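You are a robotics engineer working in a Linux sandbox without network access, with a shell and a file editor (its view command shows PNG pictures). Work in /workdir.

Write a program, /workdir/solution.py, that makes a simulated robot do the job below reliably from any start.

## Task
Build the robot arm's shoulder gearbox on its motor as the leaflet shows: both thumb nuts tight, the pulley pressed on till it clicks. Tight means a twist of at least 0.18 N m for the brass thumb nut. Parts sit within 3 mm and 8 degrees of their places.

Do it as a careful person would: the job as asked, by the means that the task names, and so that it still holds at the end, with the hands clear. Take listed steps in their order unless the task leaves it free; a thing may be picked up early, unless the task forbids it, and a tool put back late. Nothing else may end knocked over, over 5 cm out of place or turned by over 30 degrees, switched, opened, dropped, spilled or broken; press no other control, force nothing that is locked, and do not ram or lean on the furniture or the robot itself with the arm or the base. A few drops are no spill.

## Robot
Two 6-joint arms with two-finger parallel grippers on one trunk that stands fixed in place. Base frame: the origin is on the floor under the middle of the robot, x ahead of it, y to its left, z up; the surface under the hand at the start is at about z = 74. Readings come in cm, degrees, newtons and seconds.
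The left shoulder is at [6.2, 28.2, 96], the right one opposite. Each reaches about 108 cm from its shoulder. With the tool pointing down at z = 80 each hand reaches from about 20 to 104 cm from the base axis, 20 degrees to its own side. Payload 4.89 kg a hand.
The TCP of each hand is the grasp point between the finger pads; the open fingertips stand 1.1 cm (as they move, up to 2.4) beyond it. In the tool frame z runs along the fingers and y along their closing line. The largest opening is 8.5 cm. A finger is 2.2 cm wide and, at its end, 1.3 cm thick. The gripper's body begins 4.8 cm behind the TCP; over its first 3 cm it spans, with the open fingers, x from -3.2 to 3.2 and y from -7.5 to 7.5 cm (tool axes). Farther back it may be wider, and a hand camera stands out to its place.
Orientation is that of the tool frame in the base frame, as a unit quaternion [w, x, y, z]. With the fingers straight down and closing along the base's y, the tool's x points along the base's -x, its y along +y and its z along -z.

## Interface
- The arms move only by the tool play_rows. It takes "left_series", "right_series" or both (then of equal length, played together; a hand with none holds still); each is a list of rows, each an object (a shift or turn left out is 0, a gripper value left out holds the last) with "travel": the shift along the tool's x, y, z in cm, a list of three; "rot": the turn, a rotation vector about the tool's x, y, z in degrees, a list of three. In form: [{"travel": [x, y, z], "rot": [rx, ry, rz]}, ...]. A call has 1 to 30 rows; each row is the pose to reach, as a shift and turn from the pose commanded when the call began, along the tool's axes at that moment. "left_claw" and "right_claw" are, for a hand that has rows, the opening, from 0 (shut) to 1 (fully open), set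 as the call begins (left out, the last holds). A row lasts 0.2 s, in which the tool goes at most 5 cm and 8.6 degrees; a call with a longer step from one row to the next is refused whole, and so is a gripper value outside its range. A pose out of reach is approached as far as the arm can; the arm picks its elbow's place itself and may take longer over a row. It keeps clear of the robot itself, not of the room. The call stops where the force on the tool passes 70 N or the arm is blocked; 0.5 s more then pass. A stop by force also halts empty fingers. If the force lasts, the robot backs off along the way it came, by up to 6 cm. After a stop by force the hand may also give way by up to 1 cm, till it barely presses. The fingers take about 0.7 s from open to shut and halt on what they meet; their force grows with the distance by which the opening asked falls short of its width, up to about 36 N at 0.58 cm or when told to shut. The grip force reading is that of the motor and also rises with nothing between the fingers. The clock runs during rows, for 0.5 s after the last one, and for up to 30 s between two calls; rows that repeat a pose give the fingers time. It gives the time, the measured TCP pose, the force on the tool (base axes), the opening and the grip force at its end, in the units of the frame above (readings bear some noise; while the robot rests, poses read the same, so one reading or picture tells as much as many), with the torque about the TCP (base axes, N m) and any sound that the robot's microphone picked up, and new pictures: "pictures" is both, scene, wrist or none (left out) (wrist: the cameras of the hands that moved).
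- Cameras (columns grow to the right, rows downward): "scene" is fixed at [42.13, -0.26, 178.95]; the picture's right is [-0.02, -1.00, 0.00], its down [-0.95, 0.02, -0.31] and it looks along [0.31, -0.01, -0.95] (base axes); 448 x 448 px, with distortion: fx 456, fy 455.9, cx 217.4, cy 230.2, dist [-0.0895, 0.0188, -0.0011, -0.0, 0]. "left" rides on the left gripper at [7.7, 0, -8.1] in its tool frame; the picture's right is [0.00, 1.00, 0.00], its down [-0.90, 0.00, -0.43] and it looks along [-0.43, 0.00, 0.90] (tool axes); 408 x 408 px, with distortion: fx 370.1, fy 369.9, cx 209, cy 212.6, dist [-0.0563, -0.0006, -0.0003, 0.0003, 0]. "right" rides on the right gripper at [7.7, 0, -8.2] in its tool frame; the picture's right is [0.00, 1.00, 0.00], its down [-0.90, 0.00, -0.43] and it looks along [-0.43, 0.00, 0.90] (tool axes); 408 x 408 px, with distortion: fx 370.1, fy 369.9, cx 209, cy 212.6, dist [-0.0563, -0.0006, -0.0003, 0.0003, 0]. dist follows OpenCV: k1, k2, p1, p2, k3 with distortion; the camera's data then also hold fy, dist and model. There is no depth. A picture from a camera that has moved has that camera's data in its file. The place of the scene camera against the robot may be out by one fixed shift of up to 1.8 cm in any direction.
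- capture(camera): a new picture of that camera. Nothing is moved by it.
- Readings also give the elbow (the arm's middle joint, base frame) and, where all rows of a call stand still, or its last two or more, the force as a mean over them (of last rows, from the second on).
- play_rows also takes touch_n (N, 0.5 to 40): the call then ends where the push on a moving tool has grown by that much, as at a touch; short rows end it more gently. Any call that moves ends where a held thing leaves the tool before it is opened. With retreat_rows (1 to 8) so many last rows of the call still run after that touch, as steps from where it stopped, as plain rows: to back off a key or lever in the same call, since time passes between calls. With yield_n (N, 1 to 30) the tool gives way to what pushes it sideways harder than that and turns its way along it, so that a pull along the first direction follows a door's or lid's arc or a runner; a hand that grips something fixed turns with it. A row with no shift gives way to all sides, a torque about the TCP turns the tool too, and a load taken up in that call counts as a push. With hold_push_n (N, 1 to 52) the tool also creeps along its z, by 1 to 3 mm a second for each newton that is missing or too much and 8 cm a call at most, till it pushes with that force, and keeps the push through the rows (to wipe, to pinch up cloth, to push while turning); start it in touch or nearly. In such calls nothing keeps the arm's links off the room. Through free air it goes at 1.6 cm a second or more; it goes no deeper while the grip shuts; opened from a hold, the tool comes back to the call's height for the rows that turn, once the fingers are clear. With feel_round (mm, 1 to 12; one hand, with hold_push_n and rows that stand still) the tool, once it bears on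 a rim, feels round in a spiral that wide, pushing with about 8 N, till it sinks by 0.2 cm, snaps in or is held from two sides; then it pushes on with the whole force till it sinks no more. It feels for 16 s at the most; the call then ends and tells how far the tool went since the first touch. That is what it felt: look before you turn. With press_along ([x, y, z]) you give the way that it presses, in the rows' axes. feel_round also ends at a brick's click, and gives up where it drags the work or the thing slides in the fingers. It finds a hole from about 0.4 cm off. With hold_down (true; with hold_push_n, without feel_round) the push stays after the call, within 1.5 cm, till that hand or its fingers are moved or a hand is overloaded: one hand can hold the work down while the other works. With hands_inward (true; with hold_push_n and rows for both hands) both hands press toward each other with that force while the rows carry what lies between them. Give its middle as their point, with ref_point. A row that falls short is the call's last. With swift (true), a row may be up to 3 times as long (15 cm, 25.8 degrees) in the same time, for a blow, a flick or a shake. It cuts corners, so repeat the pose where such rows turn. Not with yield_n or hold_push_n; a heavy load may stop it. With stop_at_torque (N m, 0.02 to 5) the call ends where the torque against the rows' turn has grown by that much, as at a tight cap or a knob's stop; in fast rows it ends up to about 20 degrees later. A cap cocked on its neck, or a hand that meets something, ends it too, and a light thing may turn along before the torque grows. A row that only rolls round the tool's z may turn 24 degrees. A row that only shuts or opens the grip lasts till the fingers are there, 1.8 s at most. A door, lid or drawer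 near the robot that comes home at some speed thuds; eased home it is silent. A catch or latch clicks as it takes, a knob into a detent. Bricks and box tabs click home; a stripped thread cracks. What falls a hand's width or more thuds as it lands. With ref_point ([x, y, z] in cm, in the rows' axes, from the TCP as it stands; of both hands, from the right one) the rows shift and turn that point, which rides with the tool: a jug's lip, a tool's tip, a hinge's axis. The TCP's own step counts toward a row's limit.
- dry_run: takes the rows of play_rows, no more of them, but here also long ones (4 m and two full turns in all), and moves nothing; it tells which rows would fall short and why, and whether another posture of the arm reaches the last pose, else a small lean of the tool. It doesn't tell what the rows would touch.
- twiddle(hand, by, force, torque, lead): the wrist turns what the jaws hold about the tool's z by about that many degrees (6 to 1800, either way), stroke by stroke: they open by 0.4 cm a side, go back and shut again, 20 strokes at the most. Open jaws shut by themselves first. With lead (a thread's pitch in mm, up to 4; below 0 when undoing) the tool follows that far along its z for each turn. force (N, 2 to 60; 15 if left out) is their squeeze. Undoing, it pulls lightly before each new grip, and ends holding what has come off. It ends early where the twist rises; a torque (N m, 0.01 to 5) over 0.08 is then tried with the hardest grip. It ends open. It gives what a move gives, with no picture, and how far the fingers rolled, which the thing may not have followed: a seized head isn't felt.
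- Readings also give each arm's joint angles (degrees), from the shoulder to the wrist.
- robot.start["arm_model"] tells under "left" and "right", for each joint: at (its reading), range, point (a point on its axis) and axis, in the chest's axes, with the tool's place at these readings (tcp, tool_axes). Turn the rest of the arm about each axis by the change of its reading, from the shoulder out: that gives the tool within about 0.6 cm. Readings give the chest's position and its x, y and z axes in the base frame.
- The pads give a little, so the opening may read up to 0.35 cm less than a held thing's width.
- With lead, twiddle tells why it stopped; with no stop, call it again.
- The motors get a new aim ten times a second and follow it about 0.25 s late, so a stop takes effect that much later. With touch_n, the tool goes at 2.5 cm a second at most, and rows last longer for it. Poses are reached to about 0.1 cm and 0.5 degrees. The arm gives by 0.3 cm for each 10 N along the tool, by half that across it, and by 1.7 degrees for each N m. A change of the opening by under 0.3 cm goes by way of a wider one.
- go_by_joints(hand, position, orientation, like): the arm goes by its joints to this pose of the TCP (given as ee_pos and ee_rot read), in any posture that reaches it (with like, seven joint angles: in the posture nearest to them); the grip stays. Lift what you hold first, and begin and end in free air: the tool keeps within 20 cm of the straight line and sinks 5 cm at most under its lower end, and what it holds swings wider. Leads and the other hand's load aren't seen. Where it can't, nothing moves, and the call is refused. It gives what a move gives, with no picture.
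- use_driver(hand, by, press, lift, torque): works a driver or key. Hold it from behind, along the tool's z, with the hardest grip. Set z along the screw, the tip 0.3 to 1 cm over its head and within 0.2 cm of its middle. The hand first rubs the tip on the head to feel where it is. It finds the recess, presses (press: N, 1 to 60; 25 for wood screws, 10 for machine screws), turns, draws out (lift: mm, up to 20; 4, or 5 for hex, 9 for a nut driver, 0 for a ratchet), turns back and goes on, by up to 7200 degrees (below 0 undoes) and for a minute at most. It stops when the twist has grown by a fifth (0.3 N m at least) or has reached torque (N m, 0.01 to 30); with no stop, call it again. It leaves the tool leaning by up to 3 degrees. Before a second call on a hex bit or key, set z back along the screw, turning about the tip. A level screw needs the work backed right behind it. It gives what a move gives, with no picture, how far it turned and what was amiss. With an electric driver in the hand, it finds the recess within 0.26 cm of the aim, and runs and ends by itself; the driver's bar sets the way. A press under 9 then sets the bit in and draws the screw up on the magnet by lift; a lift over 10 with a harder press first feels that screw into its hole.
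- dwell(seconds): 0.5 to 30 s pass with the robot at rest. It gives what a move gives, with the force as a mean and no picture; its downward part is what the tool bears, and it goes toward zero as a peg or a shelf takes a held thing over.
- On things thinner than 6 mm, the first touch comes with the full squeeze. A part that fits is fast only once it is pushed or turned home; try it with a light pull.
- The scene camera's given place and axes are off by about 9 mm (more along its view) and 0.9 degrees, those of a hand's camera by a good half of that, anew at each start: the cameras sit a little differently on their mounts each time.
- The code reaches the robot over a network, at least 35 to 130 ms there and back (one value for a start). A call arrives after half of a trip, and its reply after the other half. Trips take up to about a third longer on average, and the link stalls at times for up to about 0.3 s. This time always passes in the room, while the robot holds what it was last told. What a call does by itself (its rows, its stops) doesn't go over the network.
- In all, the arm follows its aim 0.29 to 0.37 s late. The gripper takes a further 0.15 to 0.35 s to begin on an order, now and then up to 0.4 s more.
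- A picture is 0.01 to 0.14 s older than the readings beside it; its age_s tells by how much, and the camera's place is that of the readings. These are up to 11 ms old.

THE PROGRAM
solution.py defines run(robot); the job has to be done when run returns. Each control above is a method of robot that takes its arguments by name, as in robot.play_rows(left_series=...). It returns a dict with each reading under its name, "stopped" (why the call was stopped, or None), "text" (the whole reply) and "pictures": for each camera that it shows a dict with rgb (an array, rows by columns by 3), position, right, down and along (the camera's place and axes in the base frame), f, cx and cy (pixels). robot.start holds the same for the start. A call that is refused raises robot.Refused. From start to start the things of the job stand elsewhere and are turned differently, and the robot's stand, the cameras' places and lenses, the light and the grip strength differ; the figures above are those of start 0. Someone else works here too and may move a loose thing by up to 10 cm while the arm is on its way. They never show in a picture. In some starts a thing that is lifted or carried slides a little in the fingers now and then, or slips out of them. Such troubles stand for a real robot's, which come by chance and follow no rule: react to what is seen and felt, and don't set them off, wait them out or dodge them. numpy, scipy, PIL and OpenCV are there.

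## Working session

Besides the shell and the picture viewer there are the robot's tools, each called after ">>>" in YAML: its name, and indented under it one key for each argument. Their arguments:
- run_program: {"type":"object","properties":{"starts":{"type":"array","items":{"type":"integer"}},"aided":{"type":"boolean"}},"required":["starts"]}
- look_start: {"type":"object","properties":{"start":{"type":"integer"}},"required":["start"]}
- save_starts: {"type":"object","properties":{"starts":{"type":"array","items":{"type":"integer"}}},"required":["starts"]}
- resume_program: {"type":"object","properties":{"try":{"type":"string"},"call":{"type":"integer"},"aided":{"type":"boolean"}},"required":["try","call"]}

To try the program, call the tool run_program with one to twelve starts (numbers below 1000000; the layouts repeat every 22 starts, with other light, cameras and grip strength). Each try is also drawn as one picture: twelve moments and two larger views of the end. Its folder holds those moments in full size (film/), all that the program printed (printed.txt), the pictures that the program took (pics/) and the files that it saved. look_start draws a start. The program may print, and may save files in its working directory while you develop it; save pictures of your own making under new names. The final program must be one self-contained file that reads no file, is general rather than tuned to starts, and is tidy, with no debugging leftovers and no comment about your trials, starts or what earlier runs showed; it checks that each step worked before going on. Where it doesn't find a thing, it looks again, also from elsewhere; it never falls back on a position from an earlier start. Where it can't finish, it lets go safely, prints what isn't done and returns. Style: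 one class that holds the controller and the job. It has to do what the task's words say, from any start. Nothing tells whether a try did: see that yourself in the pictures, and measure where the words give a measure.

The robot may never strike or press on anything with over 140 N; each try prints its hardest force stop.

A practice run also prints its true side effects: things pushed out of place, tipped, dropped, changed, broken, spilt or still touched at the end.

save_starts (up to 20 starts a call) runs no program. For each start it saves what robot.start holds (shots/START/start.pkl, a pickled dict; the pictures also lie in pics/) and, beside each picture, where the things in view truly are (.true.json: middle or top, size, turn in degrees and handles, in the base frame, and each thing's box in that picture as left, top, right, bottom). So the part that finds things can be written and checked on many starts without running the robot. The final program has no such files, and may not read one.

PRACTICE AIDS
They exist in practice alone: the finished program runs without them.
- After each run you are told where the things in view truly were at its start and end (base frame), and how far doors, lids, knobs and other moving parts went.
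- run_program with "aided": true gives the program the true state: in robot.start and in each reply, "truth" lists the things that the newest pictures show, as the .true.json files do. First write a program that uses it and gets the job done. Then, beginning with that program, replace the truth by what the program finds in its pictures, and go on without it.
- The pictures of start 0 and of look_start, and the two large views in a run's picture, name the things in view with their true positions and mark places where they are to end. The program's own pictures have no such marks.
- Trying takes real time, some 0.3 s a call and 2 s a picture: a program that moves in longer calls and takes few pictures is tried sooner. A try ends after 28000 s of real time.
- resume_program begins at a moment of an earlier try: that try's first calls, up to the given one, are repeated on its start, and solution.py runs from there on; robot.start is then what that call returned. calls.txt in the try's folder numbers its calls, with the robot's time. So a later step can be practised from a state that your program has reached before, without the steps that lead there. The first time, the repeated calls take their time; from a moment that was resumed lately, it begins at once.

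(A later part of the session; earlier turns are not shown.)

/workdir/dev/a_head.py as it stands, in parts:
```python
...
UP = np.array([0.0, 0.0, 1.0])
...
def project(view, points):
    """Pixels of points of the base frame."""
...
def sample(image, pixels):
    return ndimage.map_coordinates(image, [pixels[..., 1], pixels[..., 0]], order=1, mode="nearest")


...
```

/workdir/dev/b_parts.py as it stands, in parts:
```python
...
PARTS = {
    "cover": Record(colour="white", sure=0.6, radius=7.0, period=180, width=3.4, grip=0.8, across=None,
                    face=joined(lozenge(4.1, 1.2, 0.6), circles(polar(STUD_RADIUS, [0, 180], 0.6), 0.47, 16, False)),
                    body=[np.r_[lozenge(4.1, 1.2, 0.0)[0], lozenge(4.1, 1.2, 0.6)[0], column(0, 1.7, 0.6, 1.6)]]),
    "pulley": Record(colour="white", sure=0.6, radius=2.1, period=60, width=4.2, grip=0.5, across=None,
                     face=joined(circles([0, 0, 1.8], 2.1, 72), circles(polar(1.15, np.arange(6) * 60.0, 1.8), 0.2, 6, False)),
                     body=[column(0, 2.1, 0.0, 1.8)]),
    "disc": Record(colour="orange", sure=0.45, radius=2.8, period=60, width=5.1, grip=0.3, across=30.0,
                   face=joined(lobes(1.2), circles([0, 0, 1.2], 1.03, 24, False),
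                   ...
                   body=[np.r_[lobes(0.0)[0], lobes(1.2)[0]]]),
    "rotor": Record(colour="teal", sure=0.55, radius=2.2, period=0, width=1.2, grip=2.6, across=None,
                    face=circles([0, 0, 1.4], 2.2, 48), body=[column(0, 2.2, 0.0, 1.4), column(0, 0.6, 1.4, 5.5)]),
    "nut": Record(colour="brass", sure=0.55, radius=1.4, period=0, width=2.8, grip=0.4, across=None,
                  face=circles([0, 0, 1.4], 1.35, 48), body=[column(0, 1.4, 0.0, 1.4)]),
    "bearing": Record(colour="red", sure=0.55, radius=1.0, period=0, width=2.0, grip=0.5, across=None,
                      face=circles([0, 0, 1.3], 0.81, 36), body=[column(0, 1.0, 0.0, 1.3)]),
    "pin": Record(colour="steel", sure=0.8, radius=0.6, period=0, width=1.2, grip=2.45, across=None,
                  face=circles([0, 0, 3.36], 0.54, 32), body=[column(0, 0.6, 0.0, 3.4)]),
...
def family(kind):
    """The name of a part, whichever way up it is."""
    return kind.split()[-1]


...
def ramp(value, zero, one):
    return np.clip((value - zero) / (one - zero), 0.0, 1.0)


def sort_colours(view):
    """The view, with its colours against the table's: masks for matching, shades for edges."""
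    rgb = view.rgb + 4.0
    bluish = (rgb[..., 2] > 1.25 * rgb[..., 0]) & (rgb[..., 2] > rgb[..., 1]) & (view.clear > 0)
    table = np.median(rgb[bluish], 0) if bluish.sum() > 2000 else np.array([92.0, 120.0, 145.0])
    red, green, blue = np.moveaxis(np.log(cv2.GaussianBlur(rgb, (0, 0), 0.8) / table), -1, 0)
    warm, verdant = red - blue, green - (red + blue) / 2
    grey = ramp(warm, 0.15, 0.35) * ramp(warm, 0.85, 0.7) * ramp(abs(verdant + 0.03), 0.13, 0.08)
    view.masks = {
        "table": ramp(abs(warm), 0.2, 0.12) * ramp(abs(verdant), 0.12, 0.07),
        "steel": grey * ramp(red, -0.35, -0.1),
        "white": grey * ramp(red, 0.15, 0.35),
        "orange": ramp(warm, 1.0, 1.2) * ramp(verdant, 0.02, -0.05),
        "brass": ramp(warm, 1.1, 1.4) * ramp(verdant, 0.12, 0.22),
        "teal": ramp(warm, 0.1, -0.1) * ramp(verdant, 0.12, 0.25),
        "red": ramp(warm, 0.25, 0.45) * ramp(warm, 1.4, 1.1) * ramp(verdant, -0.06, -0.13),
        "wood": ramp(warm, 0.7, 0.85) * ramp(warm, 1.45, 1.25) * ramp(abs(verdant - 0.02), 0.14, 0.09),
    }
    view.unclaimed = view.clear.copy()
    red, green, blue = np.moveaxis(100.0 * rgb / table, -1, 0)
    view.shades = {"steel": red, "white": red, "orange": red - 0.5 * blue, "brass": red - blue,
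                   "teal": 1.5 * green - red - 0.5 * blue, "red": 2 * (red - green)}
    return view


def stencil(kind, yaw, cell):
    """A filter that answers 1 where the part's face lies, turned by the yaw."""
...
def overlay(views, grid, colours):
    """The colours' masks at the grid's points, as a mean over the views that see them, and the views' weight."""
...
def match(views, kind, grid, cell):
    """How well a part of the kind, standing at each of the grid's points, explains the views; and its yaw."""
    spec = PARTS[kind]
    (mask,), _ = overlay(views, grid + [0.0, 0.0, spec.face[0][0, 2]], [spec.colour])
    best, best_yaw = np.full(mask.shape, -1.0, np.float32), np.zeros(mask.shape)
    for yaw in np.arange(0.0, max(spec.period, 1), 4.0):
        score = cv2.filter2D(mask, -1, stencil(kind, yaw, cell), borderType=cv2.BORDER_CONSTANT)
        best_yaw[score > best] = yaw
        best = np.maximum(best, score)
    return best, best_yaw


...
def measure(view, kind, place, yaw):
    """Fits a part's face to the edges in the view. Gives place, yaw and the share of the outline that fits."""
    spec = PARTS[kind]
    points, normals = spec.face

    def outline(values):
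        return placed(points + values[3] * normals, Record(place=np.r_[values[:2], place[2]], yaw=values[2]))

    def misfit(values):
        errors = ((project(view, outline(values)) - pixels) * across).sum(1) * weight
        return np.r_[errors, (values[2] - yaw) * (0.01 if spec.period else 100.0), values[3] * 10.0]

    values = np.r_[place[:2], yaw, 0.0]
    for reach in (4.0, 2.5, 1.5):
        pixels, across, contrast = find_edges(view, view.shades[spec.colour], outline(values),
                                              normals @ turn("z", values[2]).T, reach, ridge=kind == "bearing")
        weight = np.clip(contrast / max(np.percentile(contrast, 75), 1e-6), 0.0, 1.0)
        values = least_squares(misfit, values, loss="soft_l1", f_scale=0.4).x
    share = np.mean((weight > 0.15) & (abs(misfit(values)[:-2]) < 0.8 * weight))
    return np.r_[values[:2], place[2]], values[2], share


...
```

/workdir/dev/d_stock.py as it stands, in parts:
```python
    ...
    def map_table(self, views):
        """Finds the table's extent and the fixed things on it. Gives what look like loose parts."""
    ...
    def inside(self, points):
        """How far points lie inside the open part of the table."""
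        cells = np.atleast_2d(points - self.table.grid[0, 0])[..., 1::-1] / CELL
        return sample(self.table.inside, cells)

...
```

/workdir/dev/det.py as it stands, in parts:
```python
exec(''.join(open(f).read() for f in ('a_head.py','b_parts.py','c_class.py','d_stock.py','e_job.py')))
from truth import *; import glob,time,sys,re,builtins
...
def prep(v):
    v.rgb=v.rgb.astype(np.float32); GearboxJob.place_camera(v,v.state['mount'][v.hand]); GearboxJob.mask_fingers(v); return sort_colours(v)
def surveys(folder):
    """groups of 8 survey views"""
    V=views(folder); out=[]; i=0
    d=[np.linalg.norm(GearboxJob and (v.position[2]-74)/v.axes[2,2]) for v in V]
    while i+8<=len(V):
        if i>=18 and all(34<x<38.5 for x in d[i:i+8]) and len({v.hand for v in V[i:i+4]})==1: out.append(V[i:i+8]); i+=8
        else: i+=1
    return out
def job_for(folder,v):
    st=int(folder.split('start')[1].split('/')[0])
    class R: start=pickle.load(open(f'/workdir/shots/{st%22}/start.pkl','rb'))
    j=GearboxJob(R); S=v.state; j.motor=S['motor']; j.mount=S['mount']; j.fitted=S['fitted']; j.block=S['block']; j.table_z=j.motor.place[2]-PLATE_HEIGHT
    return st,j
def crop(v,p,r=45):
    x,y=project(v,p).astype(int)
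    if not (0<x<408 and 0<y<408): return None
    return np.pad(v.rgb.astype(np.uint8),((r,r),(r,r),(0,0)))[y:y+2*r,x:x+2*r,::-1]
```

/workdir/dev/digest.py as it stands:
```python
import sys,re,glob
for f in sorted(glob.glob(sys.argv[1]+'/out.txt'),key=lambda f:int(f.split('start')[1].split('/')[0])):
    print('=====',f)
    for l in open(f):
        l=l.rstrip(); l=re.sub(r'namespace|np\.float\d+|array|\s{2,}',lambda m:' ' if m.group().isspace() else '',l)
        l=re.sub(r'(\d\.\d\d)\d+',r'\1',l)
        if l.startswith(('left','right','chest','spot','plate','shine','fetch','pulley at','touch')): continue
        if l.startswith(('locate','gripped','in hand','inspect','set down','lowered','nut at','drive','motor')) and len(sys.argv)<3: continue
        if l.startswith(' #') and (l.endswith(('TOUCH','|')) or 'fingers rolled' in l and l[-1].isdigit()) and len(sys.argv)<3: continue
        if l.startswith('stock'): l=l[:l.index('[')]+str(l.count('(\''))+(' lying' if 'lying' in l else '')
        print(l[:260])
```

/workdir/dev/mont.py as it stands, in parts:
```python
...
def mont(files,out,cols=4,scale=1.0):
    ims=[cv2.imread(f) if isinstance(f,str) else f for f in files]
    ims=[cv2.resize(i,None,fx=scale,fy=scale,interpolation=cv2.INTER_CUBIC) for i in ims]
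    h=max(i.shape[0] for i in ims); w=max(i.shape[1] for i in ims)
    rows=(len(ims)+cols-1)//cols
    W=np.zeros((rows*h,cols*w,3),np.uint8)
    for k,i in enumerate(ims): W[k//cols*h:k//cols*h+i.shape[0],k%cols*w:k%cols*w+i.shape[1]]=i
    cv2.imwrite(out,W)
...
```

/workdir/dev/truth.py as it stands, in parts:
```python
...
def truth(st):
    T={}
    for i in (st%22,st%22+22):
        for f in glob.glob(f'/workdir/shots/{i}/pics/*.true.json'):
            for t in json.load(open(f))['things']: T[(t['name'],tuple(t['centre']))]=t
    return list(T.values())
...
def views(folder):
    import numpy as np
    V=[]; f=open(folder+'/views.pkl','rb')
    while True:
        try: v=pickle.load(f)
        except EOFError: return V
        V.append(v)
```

```bash
cd /workdir/dev && mkdir -p old2 && cp *.py old2/ && python - <<'E'
import re
s=open('b_parts.py').read()
s=s.replace('colour="white"','colours=["white"]').replace('colour="orange"','colours=["orange", "lit orange"]').replace('colour="teal"','colours=["teal"]')
s=s.replace('colour="brass"','colours=["brass"]').replace('colour="red"','colours=["red"]')
s=s.replace('"pin": Record(colour="steel"','"pin": Record(colours=["steel", "white"]').replace('Record(colour="steel"','Record(colours=["steel"]')
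s=s.replace('''        "orange": ramp(warm, 1.0, 1.2) * ramp(verdant, 0.02, -0.05),
        "brass": ramp(warm, 1.1, 1.4) * ramp(verdant, 0.12, 0.22),
''','''        "orange": orange,
        "lit orange": orange * ramp(red, 0.15, 0.4),
        "brass": ramp(warm, 0.8, 1.1) * ramp(verdant, 0.1, 0.18),
''')
s=s.replace('''    view.masks = {
''','''    orange = ramp(warm, 1.0, 1.2) * ramp(verdant, 0.02, -0.05)
    view.masks = {
''')
s=s.replace('''    (mask,), _ = overlay(views, grid + [0.0, 0.0, spec.face[0][0, 2]], [spec.colour])
    best, best_yaw = np.full(mask.shape, -1.0, np.float32), np.zeros(mask.shape)
    for yaw in np.arange(0.0, max(spec.period, 1), 4.0):
        score = cv2.filter2D(mask, -1, stencil(kind, yaw, cell), borderType=cv2.BORDER_CONSTANT)
''','''    masks, _ = overlay(views, grid + spec.face[0][0, 2] * UP, spec.colours)
    best, best_yaw = np.full(grid.shape[:2], -1.0, np.float32), np.zeros(grid.shape[:2])
    for yaw in np.arange(0.0, max(spec.period, 1), 4.0):
        kernel = stencil(kind, yaw, cell)
        score = np.max([cv2.filter2D(mask, -1, kernel, borderType=cv2.BORDER_CONSTANT) for mask in masks], 0)
''')
s=s.replace('view.shades[spec.colour]','view.shades[spec.colours[0]]')
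open('b_parts.py','w').write(s)
E
cat > t8.py <<'E'
exec(open('det.py').read())
# scores of true and false candidates in each run's first survey, with a low threshold
for spec in PARTS.values(): spec.real=spec.sure; spec.sure=0.65*spec.sure
from multiprocessing import Pool
def one(folder):
    S=surveys(folder); V=[prep(v) for v in S[0]]; st,j=job_for(folder,V[0]); T=truth(st%22)
    found=j.map_table(V); out=[f'== {folder}']; tp={}
    used=set()
    for p in found:
        m=[i for i,t in enumerate(T) if t['name'].split()[-1]==family(p.kind) and np.linalg.norm(np.array(t['centre'][:2])-p.place[:2])<1.6 and (t['tilt']>45)==(p.kind=='lying pin')]
        if m and m[0] not in used: used.add(m[0]); tp.setdefault(p.kind,[]).append(round(float(p.score),2))
        else: out.append(f'    FALSE {p.kind} {p.place[:2]} {p.score:.2f} inside {j.inside(p.place)[0]:.1f}')
    out.insert(1,'  '+str(tp))
    out+=[f'    MISS {t["name"]} {t["centre"]} {t["tilt"]}' for i,t in enumerate(T) if i not in used and 'motor' not in t['name']]
    return '\n'.join(out)
with Pool(3) as P:
    for r in P.imap(one,sorted(glob.glob(sys.argv[1]))): print(r)
E
nproc; time python t8.py '../runs/020_start*'
```

```text
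2
== ../runs/020_start0
  {'cover': [0.96], 'pulley': [0.84], 'disc': [0.91], 'rotor': [0.82], 'nut': [0.85, 0.84], 'bearing': [0.93, 0.91], 'pin': [0.99, 0.99, 0.99, 0.99, 0.99, 0.98, 0.98]}
    FALSE pin [ 78.91 -47.1 ] 0.77 inside 1.8
    FALSE pin [100.21 -47.4 ] 0.77 inside 1.5
    FALSE pin [114.91 -47.4 ] 0.75 inside 1.4
    FALSE pin [ 90.76 -47.25] 0.68 inside 1.6
    FALSE pin [ 71.56 -47.1 ] 0.63 inside 1.8
    FALSE pin [113.41 -47.25] 0.63 inside 1.5
    FALSE pin [ 93.76 -47.25] 0.63 inside 1.6
    FALSE pin [115.81  30.  ] 0.60 inside 2.9
    FALSE pin [ 94.96 -47.4 ] 0.60 inside 1.5
    FALSE pin [ 97.21 -47.4 ] 0.59 inside 1.5
    FALSE pin [ 98.71 -47.4 ] 0.58 inside 1.5
    FALSE pin [116.26 -15.9 ] 0.58 inside 2.8
    FALSE pin [101.41  24.15] 0.58 inside 2.8
    FALSE pin [ 76.51 -47.1 ] 0.57 inside 1.8
    FALSE pin [ 73.06 -47.1 ] 0.57 inside 1.8
    FALSE pin [ 74.56 -47.1 ] 0.57 inside 1.8
    FALSE pin [ 77.71 -47.1 ] 0.57 inside 1.8
    FALSE pin [114.76 -40.95] 0.53 inside 3.0
    FALSE lying pin [116.56  27.9 ] 0.50 inside 2.2
    FALSE lying pin [103.21  22.2 ] 0.50 inside 1.9
    FALSE lying pin [115.51 -31.8 ] 0.50 inside 1.9
    FALSE lying pin [111.76 -40.35] 0.49 inside 3.3
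    FALSE lying pin [104.11  27.3 ] 0.49 inside 1.9
    FALSE lying pin [104.41 -12.9 ] 0.49 inside 1.9
    FALSE lying pin [76.06 -4.05] 0.45 inside 13.9
    FALSE lying pin [111.01 -32.1 ] 0.44 inside 2.0
    FALSE lying pin [116.56 -13.65] 0.43 inside 1.9
    FALSE lying pin [109.36 -38.1 ] 0.41 inside 4.1
    FALSE lying pin [103.36  18.45] 0.40 inside 1.9
    FALSE lying pin [104.86  11.7 ] 0.39 inside 2.3
    FALSE lying pin [ 96.76 -47.85] 0.38 inside 1.0
    FALSE lying pin [ 73.06 -18.15] 0.38 inside 10.9
    FALSE lying pin [105.16  -0.75] 0.37 inside 2.4
    FALSE lying pin [104.56  -7.5 ] 0.36 inside 1.8
    FALSE lying pin [115.51 -40.05] 0.35 inside 1.9
    FALSE lying pin [109.81 -15.  ] 0.35 inside 1.9
    FALSE lying pin [104.41  -4.2 ] 0.35 inside 1.9
    FALSE lying pin [104.41   8.4 ] 0.34 inside 1.6
    FALSE lying pin [111.31 -35.4 ] 0.33 inside 2.5
    FALSE lying pin [103.81   2.4 ] 0.32 inside 1.9
    FALSE lying pin [103.36  15.15] 0.30 inside 1.9
== ../runs/020_start1
  {'cover': [0.91], 'pulley': [0.75], 'disc': [0.91], 'rotor': [0.87], 'nut': [0.91, 0.84], 'bearing': [0.92, 0.9], 'pin': [0.99, 0.99, 0.99, 0.99, 0.98, 0.97], 'lying pin': [0.31]}
    FALSE pin [ 72.3 -28.8] 0.86 inside 10.2
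    FALSE pin [ 72.15 -32.85] 0.77 inside 10.1
    FALSE pin [ 72.15 -31.35] 0.74 inside 10.1
    FALSE pin [104.7   19.05] 0.61 inside 3.5
    FALSE pin [116.25  22.8 ] 0.61 inside 2.7
    FALSE pin [115.95 -22.5 ] 0.59 inside 3.0
    FALSE lying pin [106.35  17.25] 0.50 inside 1.9
    FALSE lying pin [103.2 -19.5] 0.50 inside 2.0
    FALSE lying pin [115.35 -41.85] 0.48 inside 1.0
    FALSE lying pin [ 76.05 -14.1 ] 0.48 inside 13.9
    FALSE lying pin [109.65 -47.1 ] 0.45 inside 1.9
    FALSE lying pin [115.35 -21.3 ] 0.44 inside 1.9
    FALSE lying pin [108.    21.75] 0.44 inside 2.0
    FALSE lying pin [110.85 -42.3 ] 0.42 inside 4.1
    FALSE lying pin [116.7   48.45] 0.41 inside 4.2
    FALSE lying pin [106.05   5.4 ] 0.40 inside 2.5
    FALSE lying pin [105.75  12.15] 0.40 inside 1.9
    FALSE lying pin [104.85  -6.  ] 0.37 inside 2.1
    FALSE lying pin [116.55  20.55] 0.37 inside 1.9
    FALSE lying pin [103.05 -12.9 ] 0.36 inside 1.7
    FALSE lying pin [103.5  -9.3] 0.34 inside 1.9
    FALSE lying pin [102.6 -16.2] 0.31 inside 1.7
    FALSE lying pin [105.3   8.7] 0.31 inside 1.9
    FALSE lying pin [105.15   2.1 ] 0.31 inside 1.6
    FALSE lying pin [104.1   -1.65] 0.31 inside 1.9
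== ../runs/020_start14
  {'cover': [0.99], 'pulley': [0.91], 'disc': [0.91], 'rotor': [0.8], 'nut': [1.0, 0.98], 'bearing': [0.92, 0.86], 'pin': [1.0, 1.0, 1.0, 0.99, 0.99, 0.98]}
    FALSE pin [105.35  27.6 ] 0.64 inside 3.2
    FALSE pin [113.75 -51.9 ] 0.57 inside 1.2
    FALSE pin [120.35  29.25] 0.54 inside 3.0
    FALSE pin [105.5   29.55] 0.54 inside 3.9
    FALSE pin [120.5  -12.45] 0.53 inside 3.2
    FALSE pin [112.7 -51.3] 0.53 inside 2.3
    FALSE pin [104.45  -6.  ] 0.52 inside 2.2
    FALSE lying pin [120.35  28.2 ] 0.53 inside 1.9
    FALSE lying pin [109.55  29.4 ] 0.50 inside 1.9
    FALSE lying pin [105.95 -10.5 ] 0.50 inside 2.0
    FALSE lying pin [107.   24.9] 0.50 inside 1.9
    FALSE lying pin [120.35 -11.25] 0.49 inside 2.0
    FALSE lying pin [117.05  29.25] 0.48 inside 1.9
    FALSE lying pin [117.2  -12.15] 0.48 inside 1.9
    FALSE lying pin [106.25  -4.2 ] 0.45 inside 1.8
    FALSE lying pin [117.5 -46.2] 0.44 inside 2.7
    FALSE lying pin [115.25 -49.8 ] 0.44 inside 1.6
    FALSE lying pin [107.6  13.5] 0.40 inside 1.9
    FALSE lying pin [107.45   7.65] 0.38 inside 1.9
    FALSE lying pin [106.85  21.15] 0.36 inside 1.9
    FALSE lying pin [107.45   1.2 ] 0.36 inside 2.0
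    FALSE lying pin [ 81.05 -19.05] 0.33 inside 13.9
    FALSE lying pin [110.75 -12.  ] 0.32 inside 1.9
    FALSE lying pin [106.25   4.35] 0.32 inside 1.9
    FALSE lying pin [106.55  16.8 ] 0.31 inside 1.9
    FALSE lying pin [113.75  29.25] 0.31 inside 1.9
    MISS steel ring pin [77.9, -11.5, 75.7] 0
== ../runs/020_start15
  {'cover': [0.91], 'pulley': [0.84], 'disc': [0.87], 'rotor': [0.92], 'nut': [0.92, 0.89], 'bearing': [0.92, 0.9], 'pin': [0.99, 0.99, 0.99, 0.98, 0.98, 0.98, 0.98]}
    FALSE pin [109.4 -52.2] 0.71 inside 1.8
    FALSE pin [ 87.05 -51.9 ] 0.69 inside 2.0
    FALSE pin [108.2 -52.2] 0.65 inside 1.8
    FALSE pin [ 82.1 -51.9] 0.64 inside 1.9
    FALSE pin [106.85  31.5 ] 0.62 inside 3.4
    FALSE pin [ 85.85 -51.9 ] 0.59 inside 2.0
    FALSE pin [ 84.65 -51.9 ] 0.59 inside 2.0
    FALSE pin [ 83.3 -51.9] 0.58 inside 2.0
    FALSE pin [107.    33.45] 0.56 inside 4.2
    FALSE pin [118.55  53.25] 0.55 inside 0.3
    FALSE pin [115.4 -43.2] 0.54 inside 2.0
    FALSE pin [104.15  -8.1 ] 0.54 inside 3.9
    FALSE pin [115.85 -41.25] 0.53 inside 2.5
    FALSE pin [111.95 -43.2 ] 0.52 inside 4.9
    FALSE pin [121.7  32.1] 0.52 inside 1.5
    FALSE lying pin [115.4  -43.35] 0.58 inside 1.9
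    FALSE lying pin [118.4   32.55] 0.50 inside 2.0
    FALSE lying pin [111.2  33. ] 0.50 inside 1.9
    FALSE lying pin [108.5   28.65] 0.50 inside 1.9
    FALSE lying pin [106.1   -6.45] 0.50 inside 1.9
    FALSE lying pin [120.35 -37.05] 0.50 inside 0.8
    FALSE lying pin [120.35  -8.85] 0.50 inside 1.9
    FALSE lying pin [116.45 -40.2 ] 0.49 inside 2.5
    FALSE lying pin [81.05 -9.15] 0.43 inside 13.9
    FALSE lying pin [108.95  17.25] 0.38 inside 1.9
    FALSE lying pin [108.2  11.4] 0.37 inside 1.7
    FALSE lying pin [ 79.7  -24.45] 0.37 inside 12.6
    FALSE lying pin [106.7  -1.8] 0.33 inside 1.7
    FALSE lying pin [117.05 -36.6 ] 0.33 inside 3.9
    FALSE lying pin [108.2  25.2] 0.33 inside 1.9
    FALSE lying pin [107.    1.8] 0.33 inside 1.9
    FALSE lying pin [116.75  -8.7 ] 0.32 inside 1.9
    FALSE lying pin [107.9  20.7] 0.31 inside 1.9
    FALSE lying pin [107.    6.3] 0.31 inside 1.9
    FALSE lying pin [115.1  32.7] 0.31 inside 1.9
== ../runs/020_start2
  {'cover': [0.98], 'pulley': [0.82], 'disc': [0.91], 'rotor': [0.75], 'nut': [0.86, 0.77], 'bearing': [0.91, 0.87], 'pin': [0.99, 0.98, 0.98, 0.97, 0.93, 0.9, 0.9]}
    FALSE pin [106.85 -42.6 ] 0.78 inside 1.3
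    FALSE pin [ 87.2 -42.3] 0.69 inside 1.5
    FALSE pin [103.1   0. ] 0.67 inside 5.0
    FALSE pin [ 92.6  -42.45] 0.64 inside 1.5
    FALSE pin [ 71.3  -42.15] 0.63 inside 1.7
    FALSE pin [102.05  39.45] 0.61 inside 3.5
    FALSE pin [117.8  -42.45] 0.61 inside -0.9
    FALSE pin [ 72.5 -42.3] 0.59 inside 1.5
    FALSE pin [104.15 -42.6 ] 0.59 inside 1.3
    FALSE pin [ 94.7  -42.45] 0.59 inside 1.5
    FALSE pin [105.5 -42.6] 0.58 inside 1.3
    FALSE pin [100.7 -42.6] 0.58 inside 1.3
    FALSE pin [101.9 -42.6] 0.58 inside 1.3
    FALSE pin [ 97.1  -42.45] 0.58 inside 1.5
    FALSE pin [ 95.9  -42.45] 0.58 inside 1.5
    FALSE pin [ 76.25 -42.3 ] 0.58 inside 1.5
    FALSE pin [ 77.45 -42.3 ] 0.58 inside 1.5
    FALSE pin [ 74.45 -42.3 ] 0.58 inside 1.5
    FALSE pin [ 98.45 -42.6 ] 0.58 inside 1.3
    FALSE pin [ 85.85 -42.3 ] 0.58 inside 1.5
    FALSE pin [ 78.8 -42.3] 0.57 inside 1.5
    FALSE pin [ 84.5 -42.3] 0.57 inside 1.5
    FALSE pin [ 83.3 -42.3] 0.56 inside 1.5
    FALSE pin [ 80.15 -42.3 ] 0.56 inside 1.5
    FALSE pin [ 81.35 -42.3 ] 0.56 inside 1.5
    FALSE pin [102.05  41.7 ] 0.56 inside 4.2
    FALSE pin [119.45   0.75] 0.54 inside 1.8
    FALSE pin [103.4   4.2] 0.53 inside 3.3
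    FALSE lying pin [105.8  41.7] 0.50 inside 2.0
    FALSE lying pin [105.05   6.75] 0.50 inside 1.9
    FALSE lying pin [120.2  42.3] 0.50 inside 1.9
    FALSE lying pin [107.6    0.45] 0.49 inside 1.9
    FALSE lying pin [103.55  39.15] 0.48 inside 1.9
    FALSE lying pin [116.     0.75] 0.46 inside 1.9
    FALSE lying pin [120.35   1.8 ] 0.46 inside 0.9
    FALSE lying pin [105.05   2.55] 0.45 inside 2.1
    FALSE lying pin [117.35 -26.25] 0.44 inside 2.1
    FALSE lying pin [115.25 -34.95] 0.42 inside 1.9
    FALSE lying pin [105.5   20.55] 0.39 inside 1.9
    FALSE lying pin [79.55  1.05] 0.39 inside 12.4
    FALSE lying pin [103.85  32.7 ] 0.39 inside 1.9
    FALSE lying pin [105.2   26.25] 0.38 inside 1.9
    FALSE lying pin [ 79.55 -14.4 ] 0.36 inside 12.4
    FALSE lying pin [104.9  11.4] 0.36 inside 2.0
    FALSE lying pin [104.3 -42.9] 0.35 inside 1.1
    FALSE lying pin [ 94.4 -42.9] 0.35 inside 1.1
    FALSE lying pin [112.4   41.25] 0.34 inside 1.7
    FALSE lying pin [100.55 -42.9 ] 0.33 inside 1.1
    FALSE lying pin [ 74.75 -42.9 ] 0.33 inside 0.9
    FALSE lying pin [115.85 -29.25] 0.32 inside 1.9
    FALSE lying pin [116.   41.4] 0.32 inside 1.6
    FALSE lying pin [104.45  16.65] 0.31 inside 1.9
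    FALSE lying pin [109.1   41.85] 0.31 inside 1.9
    FALSE lying pin [112.7    0.75] 0.31 inside 1.9
    FALSE lying pin [104.   29.4] 0.31 inside 1.9
== ../runs/020_start3
  {'cover': [0.95], 'pulley': [0.87], 'disc': [0.91], 'rotor': [0.86], 'nut': [0.93, 0.9], 'bearing': [0.89, 0.88], 'pin': [1.0, 0.99, 0.99, 0.99, 0.99, 0.94, 0.94]}
    FALSE pin [ 77.86 -47.09] 0.77 inside 1.8
    FALSE pin [ 99.31 -47.39] 0.70 inside 1.5
    FALSE pin [ 70.21 -46.94] 0.64 inside 2.0
    FALSE pin [ 93.61 -47.39] 0.63 inside 1.5
    FALSE pin [100.36  17.71] 0.60 inside 3.0
    FALSE pin [ 94.96 -47.39] 0.59 inside 1.5
    FALSE pin [ 96.91 -47.39] 0.58 inside 1.5
    FALSE pin [ 71.41 -47.09] 0.58 inside 1.8
    FALSE pin [ 73.81 -47.09] 0.58 inside 1.8
    FALSE pin [ 98.11 -47.39] 0.58 inside 1.5
    FALSE pin [ 72.61 -47.09] 0.58 inside 1.8
    FALSE pin [ 75.16 -47.09] 0.57 inside 1.8
    FALSE pin [97.06 -9.14] 0.57 inside 2.9
    FALSE pin [ 96.76 -11.09] 0.57 inside 3.6
    FALSE pin [ 76.36 -47.09] 0.57 inside 1.8
    FALSE pin [ 92.41 -47.24] 0.57 inside 1.6
    FALSE pin [114.31 -40.79] 0.56 inside 2.5
    FALSE pin [115.21  19.96] 0.56 inside 3.0
    FALSE pin [112.51 -23.69] 0.54 inside 2.5
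    FALSE lying pin [ 98.41 -11.69] 0.73 inside 2.0
    FALSE lying pin [ 97.96 -15.14] 0.52 inside 1.9
    FALSE lying pin [111.16 -40.19] 0.51 inside 2.0
    FALSE lying pin [115.51 -31.79] 0.50 inside 1.9
    FALSE lying pin [112.06  20.11] 0.49 inside 1.9
    FALSE lying pin [101.71  15.46] 0.49 inside 1.9
    FALSE lying pin [98.71 -7.04] 0.49 inside 1.9
    FALSE lying pin [103.51  19.96] 0.48 inside 2.0
    FALSE lying pin [ 97.21 -19.79] 0.48 inside 1.9
    FALSE lying pin [76.06 -4.04] 0.46 inside 13.9
    FALSE lying pin [114.16 -22.19] 0.44 inside 1.9
    FALSE lying pin [111.01 -32.24] 0.43 inside 2.1
    FALSE lying pin [100.81  -0.89] 0.39 inside 1.9
    FALSE lying pin [101.11   4.66] 0.38 inside 1.6
    FALSE lying pin [ 74.71 -19.34] 0.38 inside 12.6
    FALSE lying pin [109.96 -22.79] 0.36 inside 1.9
    FALSE lying pin [101.26  11.86] 0.35 inside 1.9
    FALSE lying pin [ 96.91 -47.84] 0.34 inside 1.1
    FALSE lying pin [115.51 -40.04] 0.34 inside 1.9
    FALSE lying pin [115.36  18.91] 0.32 inside 2.0
    FALSE lying pin [105.61 -22.19] 0.31 inside 1.9
    FALSE lying pin [102.31 -21.74] 0.31 inside 1.9
    FALSE lying pin [100.81   8.56] 0.31 inside 1.9
    FALSE lying pin [106.96  19.96] 0.31 inside 2.0
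    FALSE lying pin [99.16 -3.74] 0.30 inside 2.0
    FALSE lying pin [111.31 -35.54] 0.30 inside 2.1
== ../runs/020_start7
  {'cover': [0.99], 'pulley': [0.72], 'disc': [0.91], 'rotor': [0.81], 'nut': [0.87, 0.86], 'bearing': [0.92, 0.84], 'pin': [0.99, 0.99, 0.99, 0.98, 0.98, 0.98, 0.98]}
    FALSE pin [ 86.   -47.09] 0.68 inside 1.8
    FALSE pin [107.15 -47.39] 0.68 inside 1.4
    FALSE pin [ 77.3  -47.09] 0.63 inside 1.8
    FALSE pin [ 99.5  -47.24] 0.63 inside 1.6
    FALSE pin [121.55  27.31] 0.60 inside 3.0
    FALSE pin [ 79.25 -47.09] 0.57 inside 1.8
    FALSE pin [103.25 -47.24] 0.57 inside 1.6
    FALSE pin [105.8  -47.24] 0.57 inside 1.5
    FALSE pin [100.7  -47.24] 0.57 inside 1.6
    FALSE pin [ 80.45 -47.09] 0.57 inside 1.8
    FALSE pin [ 84.35 -47.09] 0.57 inside 1.8
    FALSE pin [ 82.25 -47.09] 0.56 inside 1.8
    FALSE pin [104.6  -47.24] 0.56 inside 1.5
    FALSE pin [102.05 -47.24] 0.56 inside 1.6
    FALSE pin [103.85  20.26] 0.54 inside 3.6
    FALSE pin [112.55 -17.69] 0.54 inside 4.4
    FALSE pin [77.75 -4.04] 0.53 inside 10.7
    FALSE lying pin [120.5   26.56] 0.55 inside 1.9
    FALSE lying pin [105.35  21.91] 0.54 inside 2.2
    FALSE lying pin [120.35 -31.79] 0.48 inside 0.9
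    FALSE lying pin [106.25  18.01] 0.48 inside 1.9
    FALSE lying pin [114.5  -15.59] 0.45 inside 1.9
    FALSE lying pin [115.4  -39.89] 0.44 inside 2.0
    FALSE lying pin [115.85 -32.24] 0.43 inside 3.0
    FALSE lying pin [120.5  -15.44] 0.41 inside 1.2
    FALSE lying pin [ 78.05 -18.14] 0.38 inside 10.9
    FALSE lying pin [80.6  -3.59] 0.34 inside 13.5
    FALSE lying pin [110.75  -0.89] 0.34 inside 1.9
    FALSE lying pin [110.15   7.51] 0.34 inside 1.9
    FALSE lying pin [112.85  -3.89] 0.33 inside 2.3
    FALSE lying pin [113.75 -10.79] 0.32 inside 1.8
    FALSE lying pin [108.35  23.86] 0.31 inside 1.9
    FALSE lying pin [107.15  14.71] 0.31 inside 1.9
    FALSE lying pin [113.3   -7.19] 0.31 inside 1.9
    FALSE lying pin [110.45   4.21] 0.31 inside 1.7
    FALSE lying pin [ 80.3  -47.84] 0.30 inside 1.0
    FALSE lying pin [116.15 -35.54] 0.30 inside 2.0
    FALSE lying pin [117.2   25.81] 0.30 inside 1.6
== ../runs/020_start9
  {'cover': [0.96], 'pulley': [0.89], 'disc': [0.89], 'rotor': [0.84], 'nut': [0.96, 0.83], 'bearing': [0.92, 0.89], 'pin': [0.99, 0.99, 0.99, 0.98, 0.98, 0.88], 'lying pin': [0.49]}
    FALSE pin [103.08 -42.59] 0.78 inside 1.3
    FALSE pin [ 81.63 -42.29] 0.76 inside 1.6
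    FALSE pin [74.43  1.81] 0.75 inside 7.4
    FALSE pin [ 74.13 -42.14] 0.64 inside 1.7
    FALSE pin [ 93.33 -42.59] 0.62 inside 1.3
    FALSE pin [121.08 -36.44] 0.60 inside -0.9
    FALSE pin [103.83  43.36] 0.59 inside 3.1
    FALSE pin [ 95.88 -42.59] 0.58 inside 1.3
    FALSE pin [ 99.18 -42.59] 0.58 inside 1.3
    FALSE pin [ 97.98 -42.59] 0.58 inside 1.3
    FALSE pin [100.53 -42.59] 0.58 inside 1.3
    FALSE pin [ 94.68 -42.59] 0.57 inside 1.3
    FALSE pin [101.88 -42.59] 0.57 inside 1.3
    FALSE pin [120.63  47.41] 0.57 inside 1.0
    FALSE pin [ 76.08 -42.29] 0.56 inside 1.5
    FALSE pin [ 77.88 -42.29] 0.56 inside 1.5
    FALSE pin [ 79.83 -42.29] 0.56 inside 1.5
    FALSE pin [107.43   3.91] 0.55 inside 5.2
    FALSE pin [107.13  13.96] 0.54 inside 3.8
    FALSE pin [106.98  15.16] 0.54 inside 3.6
    FALSE pin [103.68  45.46] 0.52 inside 3.8
    FALSE lying pin [106.38  45.31] 0.52 inside 1.7
    FALSE lying pin [105.78  40.96] 0.50 inside 1.9
    FALSE lying pin [117.78 -35.69] 0.50 inside 1.9
    FALSE lying pin [108.48  17.11] 0.50 inside 1.9
    FALSE lying pin [120.33 -26.84] 0.49 inside 1.3
    FALSE lying pin [109.53  12.91] 0.49 inside 1.9
    FALSE lying pin [112.23   4.81] 0.49 inside 1.9
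    FALSE lying pin [117.48  47.11] 0.49 inside 1.9
    FALSE lying pin [109.53   6.91] 0.48 inside 2.0
    FALSE lying pin [114.48 -33.44] 0.45 inside 2.1
    FALSE lying pin [117.78   5.41] 0.44 inside 1.9
    FALSE lying pin [115.98 -27.29] 0.41 inside 2.7
    FALSE lying pin [81.03  0.91] 0.40 inside 13.9
    FALSE lying pin [108.03  30.76] 0.39 inside 1.9
    FALSE lying pin [106.38  35.71] 0.38 inside 1.9
    FALSE lying pin [108.63  25.21] 0.38 inside 1.9
    FALSE lying pin [ 97.68 -43.04] 0.36 inside 0.9
    FALSE lying pin [ 80.88 -13.04] 0.35 inside 13.8
    FALSE lying pin [116.13 -30.59] 0.32 inside 2.0
    FALSE lying pin [108.03  20.86] 0.31 inside 1.9
    FALSE lying pin [110.13  46.21] 0.31 inside 1.9
    FALSE lying pin [113.88  46.66] 0.31 inside 2.0
    FALSE lying pin [ 76.68 -42.74] 0.29 inside 1.1
real	0m57.208s
user	1m34.076s
sys	0m16.011s
```

```bash
cd /workdir/dev && cat > t9.py <<'E'
exec(open('det.py').read())
ims=[]
for st in (1,9,12):
    print(st,[(t['centre'],t['yaw']) for t in truth(st) if t['tilt']>45])
for st in (1,9):
    t=[t for t in truth(st) if t['tilt']>45][0]; c=np.array(t['centre']); row=[]
    for v in views(f'../runs/020_start{st}')[18:]:
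        if any(p.kind=='lying pin' and False for p in v.state['parts']): continue
        v=prep(v); 
        if v.state['held']: continue
        q=project(v,c)
        if 15<q.min() and q.max()<393 and sample(v.clear,q[None])[0]>0.5 and len(row)<21 and v.position[2]>95:
            row.append(crop(v,c,45)); print(st,v.n,v.position,v.hand)
    ims+=(row+[np.zeros((90,90,3),np.uint8)]*21)[:21]
mont(ims,'/tmp/m.png',7,2.0)
E
python t9.py
```

```text
1 [([74.1, -31.5, 74.6], -2.0)]
9 [([76.6, 2.1, 74.8], -94.0)]
12 [([75.4, -16.5, 74.6], -169.0)]
1 59 [78.41 14.93 96.34] left
1 74 [ 51.93 -35.05 103.22] right
1 166 [ 64.7  -28.95  97.89] right
1 171 [ 52.11 -35.17 103.13] right
1 192 [ 64.58 -28.87  97.84] right
1 197 [ 51.71 -35.18 103.38] right
1 217 [ 64.71 -29.03  97.9 ] right
1 222 [ 52.32 -35.25 103.31] right
1 242 [ 64.73 -28.96  97.77] right
1 247 [ 52.22 -35.11 103.12] right
1 267 [ 64.83 -29.2   97.76] right
1 272 [ 51.81 -35.19 103.28] right
1 292 [ 64.65 -28.89  97.68] right
1 297 [ 52.13 -35.32 103.51] right
1 317 [ 66.5  -31.13  97.68] right
1 381 [ 70.99 -34.52  97.89] right
1 527 [ 66.3  -31.17  97.82] right
9 60 [ 57.12  -2.16 103.25] right
9 85 [67.68  4.97 98.15] left
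9 115 [ 85.8   22.79 101.07] left
9 144 [ 81.73  21.44 100.9 ] left
9 148 [65.78  4.59 98.07] left
9 178 [68.65 13.11 98.  ] left
9 204 [ 85.91  25.88 100.93] left
9 231 [66.22 11.87 98.04] left
9 284 [66.52 11.65 98.05] left
9 337 [66.38 11.83 97.98] left
9 367 [73.38  9.79 97.75] left
9 388 [64.47  9.5  98.12] left
9 411 [65.91 11.78 98.4 ] left
9 442 [ 56.86  19.89 103.53] left
9 453 [ 57.16  -2.09 102.84] right
9 482 [ 57.32  -1.65 102.82] right
9 510 [ 57.23  -1.93 103.47] right
```

View /tmp/m.png

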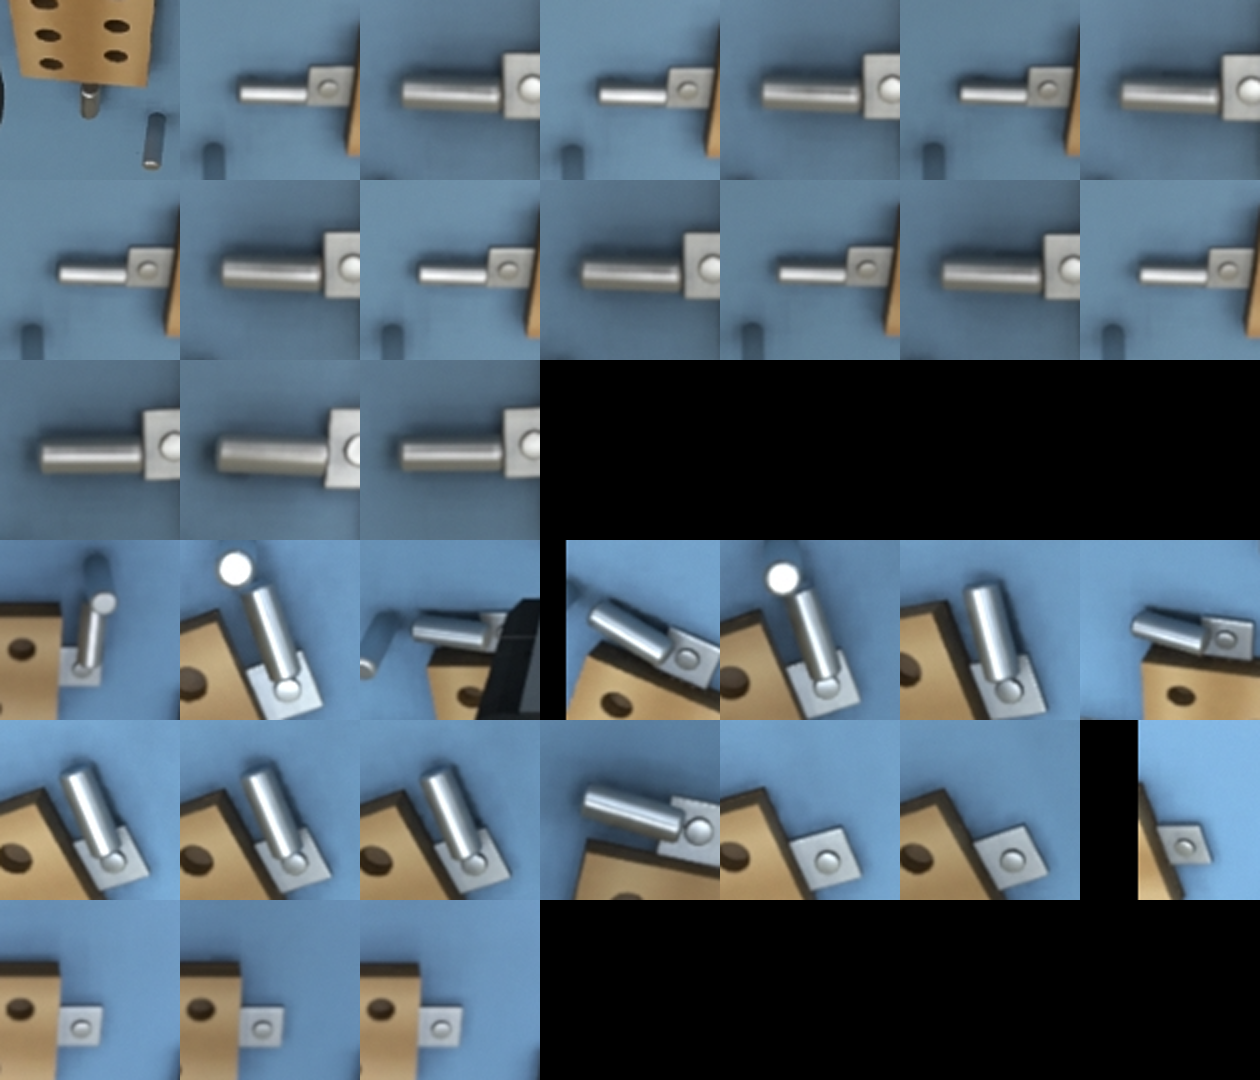

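```bash
cd /workdir/dev && python digest.py '../runs/020_start*' all | grep -E "^locate" | python -c "
import sys,re
D={}
for l in sys.stdin:
    k=re.search(r\"kind='([^']+)'\",l).group(1); s=float(re.search(r'score=\(([-\d.]+)',l).group(1)); h=float(re.search(r'share=\(([-\d.]+)',l).group(1))
    D.setdefault(k,[]).append((s,h,l.split('(kind')[0][7:].strip()))
for k,v in D.items(): print(k,len(v),sorted(v)[:12 if 'pin' not in k else 22] if 'pin' in k else [a[:2] for a in sorted(v)[:6]], 'min share',min(a[1] for a in v))
"; python digest.py '../runs/020_start9' all | sed -n '/lying pin/,+6p' | head -60 | cut -c1-220
```

```text
bearing 22 [(0.84, 1.0), (0.93, 0.97), (0.94, 0.88), (0.94, 1.0), (0.95, 0.94), (0.95, 1.0)] min share 0.8
disc 10 [(0.6, 0.95), (0.76, 0.91), (0.77, 0.92), (0.78, 0.95), (0.8, 0.94), (0.84, 0.94)] min share 0.91
pin 77 [(0.27, 0.5, '267 [ 72.3 -28.94 73.98]'), (0.32, 0.46, '166 [ 72.3 -28.79 73.98]'), (0.34, 0.31, '192 [ 72.3 -28.79 73.98]'), (0.34, 0.4, '217 [ 72.3 -28.79 73.98]'), (0.35, 0.37, '242 [ 72.3 -28.79 73.98]'), (0.35, 0.4, '292 [ 72.3 -28.79 73.98]'), (0.91, 1.0, '148 [73.38 2.10 73.98]'), (0.93, 1.0, '305 [78.61 -9.88 73.99]'), (0.94, 0.87, '82 [69.05 -7.34 73.97]'), (0.98, 0.9, '128 [69.05 -7.34 73.97]'), (0.99, 0.84, '256 [87.95 29.85 73.97]'), (0.99, 0.9, '422 [74.02 7.50 73.97]'), (0.99, 0.93, '226 [70.25 11.25 73.97]'), (0.99, 0.93, '296 [84.49 19.39 74.01]'), (0.99, 0.93, '326 [ 89.45 -10.65 74.01]'), (0.99, 0.93, '380 [ 95.00 -16.80 74.01]'), (0.99, 0.96, '256 [ 89.14 -35.09 74.00]'), (0.99, 0.96, '350 [ 86.45 -10.78 73.98]'), (0.99, 0.96, '373 [86.00 23.98 73.98]'), (0.99, 0.96, '84 [ 68.75 -12.15 74.01]'), (0.99, 1.0, '141 [72.75 19.04 73.99 ]'), (0.99, 1.0, '149 [71.75 -2.55 74.01]')] min share 0.31
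rotor 7 [(0.87, 0.85), (0.87, 0.89), (0.87, 0.89), (0.87, 0.89), (0.87, 0.89), (0.88, 0.89)] min share 0.85
cover 9 [(0.95, 0.95), (0.96, 0.97), (0.99, 0.96), (0.99, 0.96), (0.99, 0.97), (0.99, 1.0)] min share 0.95
nut 23 [(0.84, 1.0), (0.89, 1.0), (0.9, 1.0), (0.9, 1.0), (0.96, 1.0), (0.98, 1.0)] min share 0.97
pulley 12 [(0.91, 0.98), (0.94, 0.94), (0.94, 0.98), (0.95, 0.95), (0.95, 0.97), (0.96, 0.98)] min share 0.94
lying pin 16 [(0.34, 0.28, '522 [120.48 47.40 73.98]'), (0.5, 0.65, '466 [105.33 44.40 73.98]'), (0.5, 0.65, '494 [105.33 44.40 73.98]'), (0.5, 0.68, '526 [105.33 44.40 73.98]'), (0.51, 0.65, '81 [105.33 44.40 73.98]'), (0.51, 0.68, '84 [106.99 28.20 74.00]'), (0.59, 0.5, '367 [75.24 2.03 73.98]'), (0.59, 0.62, '87 [ 98.41 -11.38 73.99]'), (0.62, 0.62, '129 [ 97.96 -15.13 73.99]'), (0.62, 0.62, '448 [ 97.96 -15.13 73.99]'), (0.62, 0.62, '480 [ 98.26 -12.73 73.99]'), (0.62, 0.62, '512 [ 97.81 -15.88 73.99]'), (0.86, 0.28, '85 [75.03 2.25 73.98]'), (0.86, 0.81, '527 [ 74.07 -31.52 73.98]'), (0.87, 0.59, '317 [ 74.1 -31.49 73.98]'), (0.98, 0.62, '388 [72.38 7.56 73.98]')] min share 0.28
locate 81 [105.33 44.40 73.98] (kind='lying pin', place=([105.34 , 44.42 , 73.98]), yaw=(95.93), score=(0.51), share=(0.65))
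locate 85 [75.03 2.25 73.98] (kind='lying pin', place=([75.24, 2.03, 73.98]), yaw=(12.78), score=(0.86), share=(0.28))
stock set() 15 lying
locate 89 [69.18 26.25 73.98] (kind='bearing', place=([69.07, 26.31, 73.98]), yaw=(6.36e-10), score=(0.96), share=(0.91))
gripped 95 bearing 2.0 [-0.01 0.05 2.92] [ 0.2 -0.7 0. ]
in hand 96 bearing [-0.03 -0.02 0. ] 0.9 0.69 -0.0 2.0
in hand 101 bearing [-0.04 -0.02 0. ] 0.77 0.66 -0.0 2.0
locate 367 [75.24 2.03 73.98] (kind='lying pin', place=([75.88, 2.14, 73.98]), yaw=(175.33), score=(0.59), share=(0.5))
gripped 373 lying pin 3.4 [-0.02 0.04 3.17] [-0.5 0.3 -0.3]
 #381 t=575.6 play_rows l {'touch_n': 3.0} pos=[72.37, 7.58, 77.07] F=[0.8, 0.0, 0.6] T=[0.0, 0.02, 0.01] w=3.4 | stopped in row 3 (left hand): TOUCH
set down 381 lying pin [72.48 7.50 73.98] [-0.09 0.06 -0.09 ] [-15.06 0.21 -0.14]
locate 388 [72.38 7.56 73.98] (kind='lying pin', place=([72.46, 7.55, 73.98]), yaw=(74.12), score=(0.98), share=(0.62))
gripped 396 lying pin 1.18 [-1.03 0.01 3.71] [0.4 0.2 0.5]
 #404 t=613.4 play_rows l {'touch_n': 3.0} pos=[73.91, 6.87, 77.21] F=[0.0, -1.2, 0.3] T=[0.01, 0.01, 0.0] w=1.18 | stopped in row 3 (left hand): TOUCH
locate 466 [105.33 44.40 73.98] (kind='lying pin', place=([105.35, 44.42, 73.98]), yaw=(96.56), score=(0.50), share=(0.65))
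stock set() 7 lying
MISHAP 466 no pin is to be had
locate 494 [105.33 44.40 73.98] (kind='lying pin', place=([105.33, 44.40, 73.98]), yaw=(96.90), score=(0.50), share=(0.65))
stock set() 7 lying
MISHAP 494 no pin is to be had
locate 522 [120.48 47.40 73.98] (kind='lying pin', place=([121.18, 48.23 , 73.98]), yaw=(55.52), score=(0.34), share=(0.28))
locate 526 [105.33 44.40 73.98] (kind='lying pin', place=([105.31, 44.39, 73.98]), yaw=(96.82), score=(0.50), share=(0.68))
stock set() 7 lying
MISHAP 526 no pin is to be had
Traceback (most recent call last):
 File "solution.py", line 1247, in run
 try: experiment(j)
 ~~~~~~~~~~^^^
```

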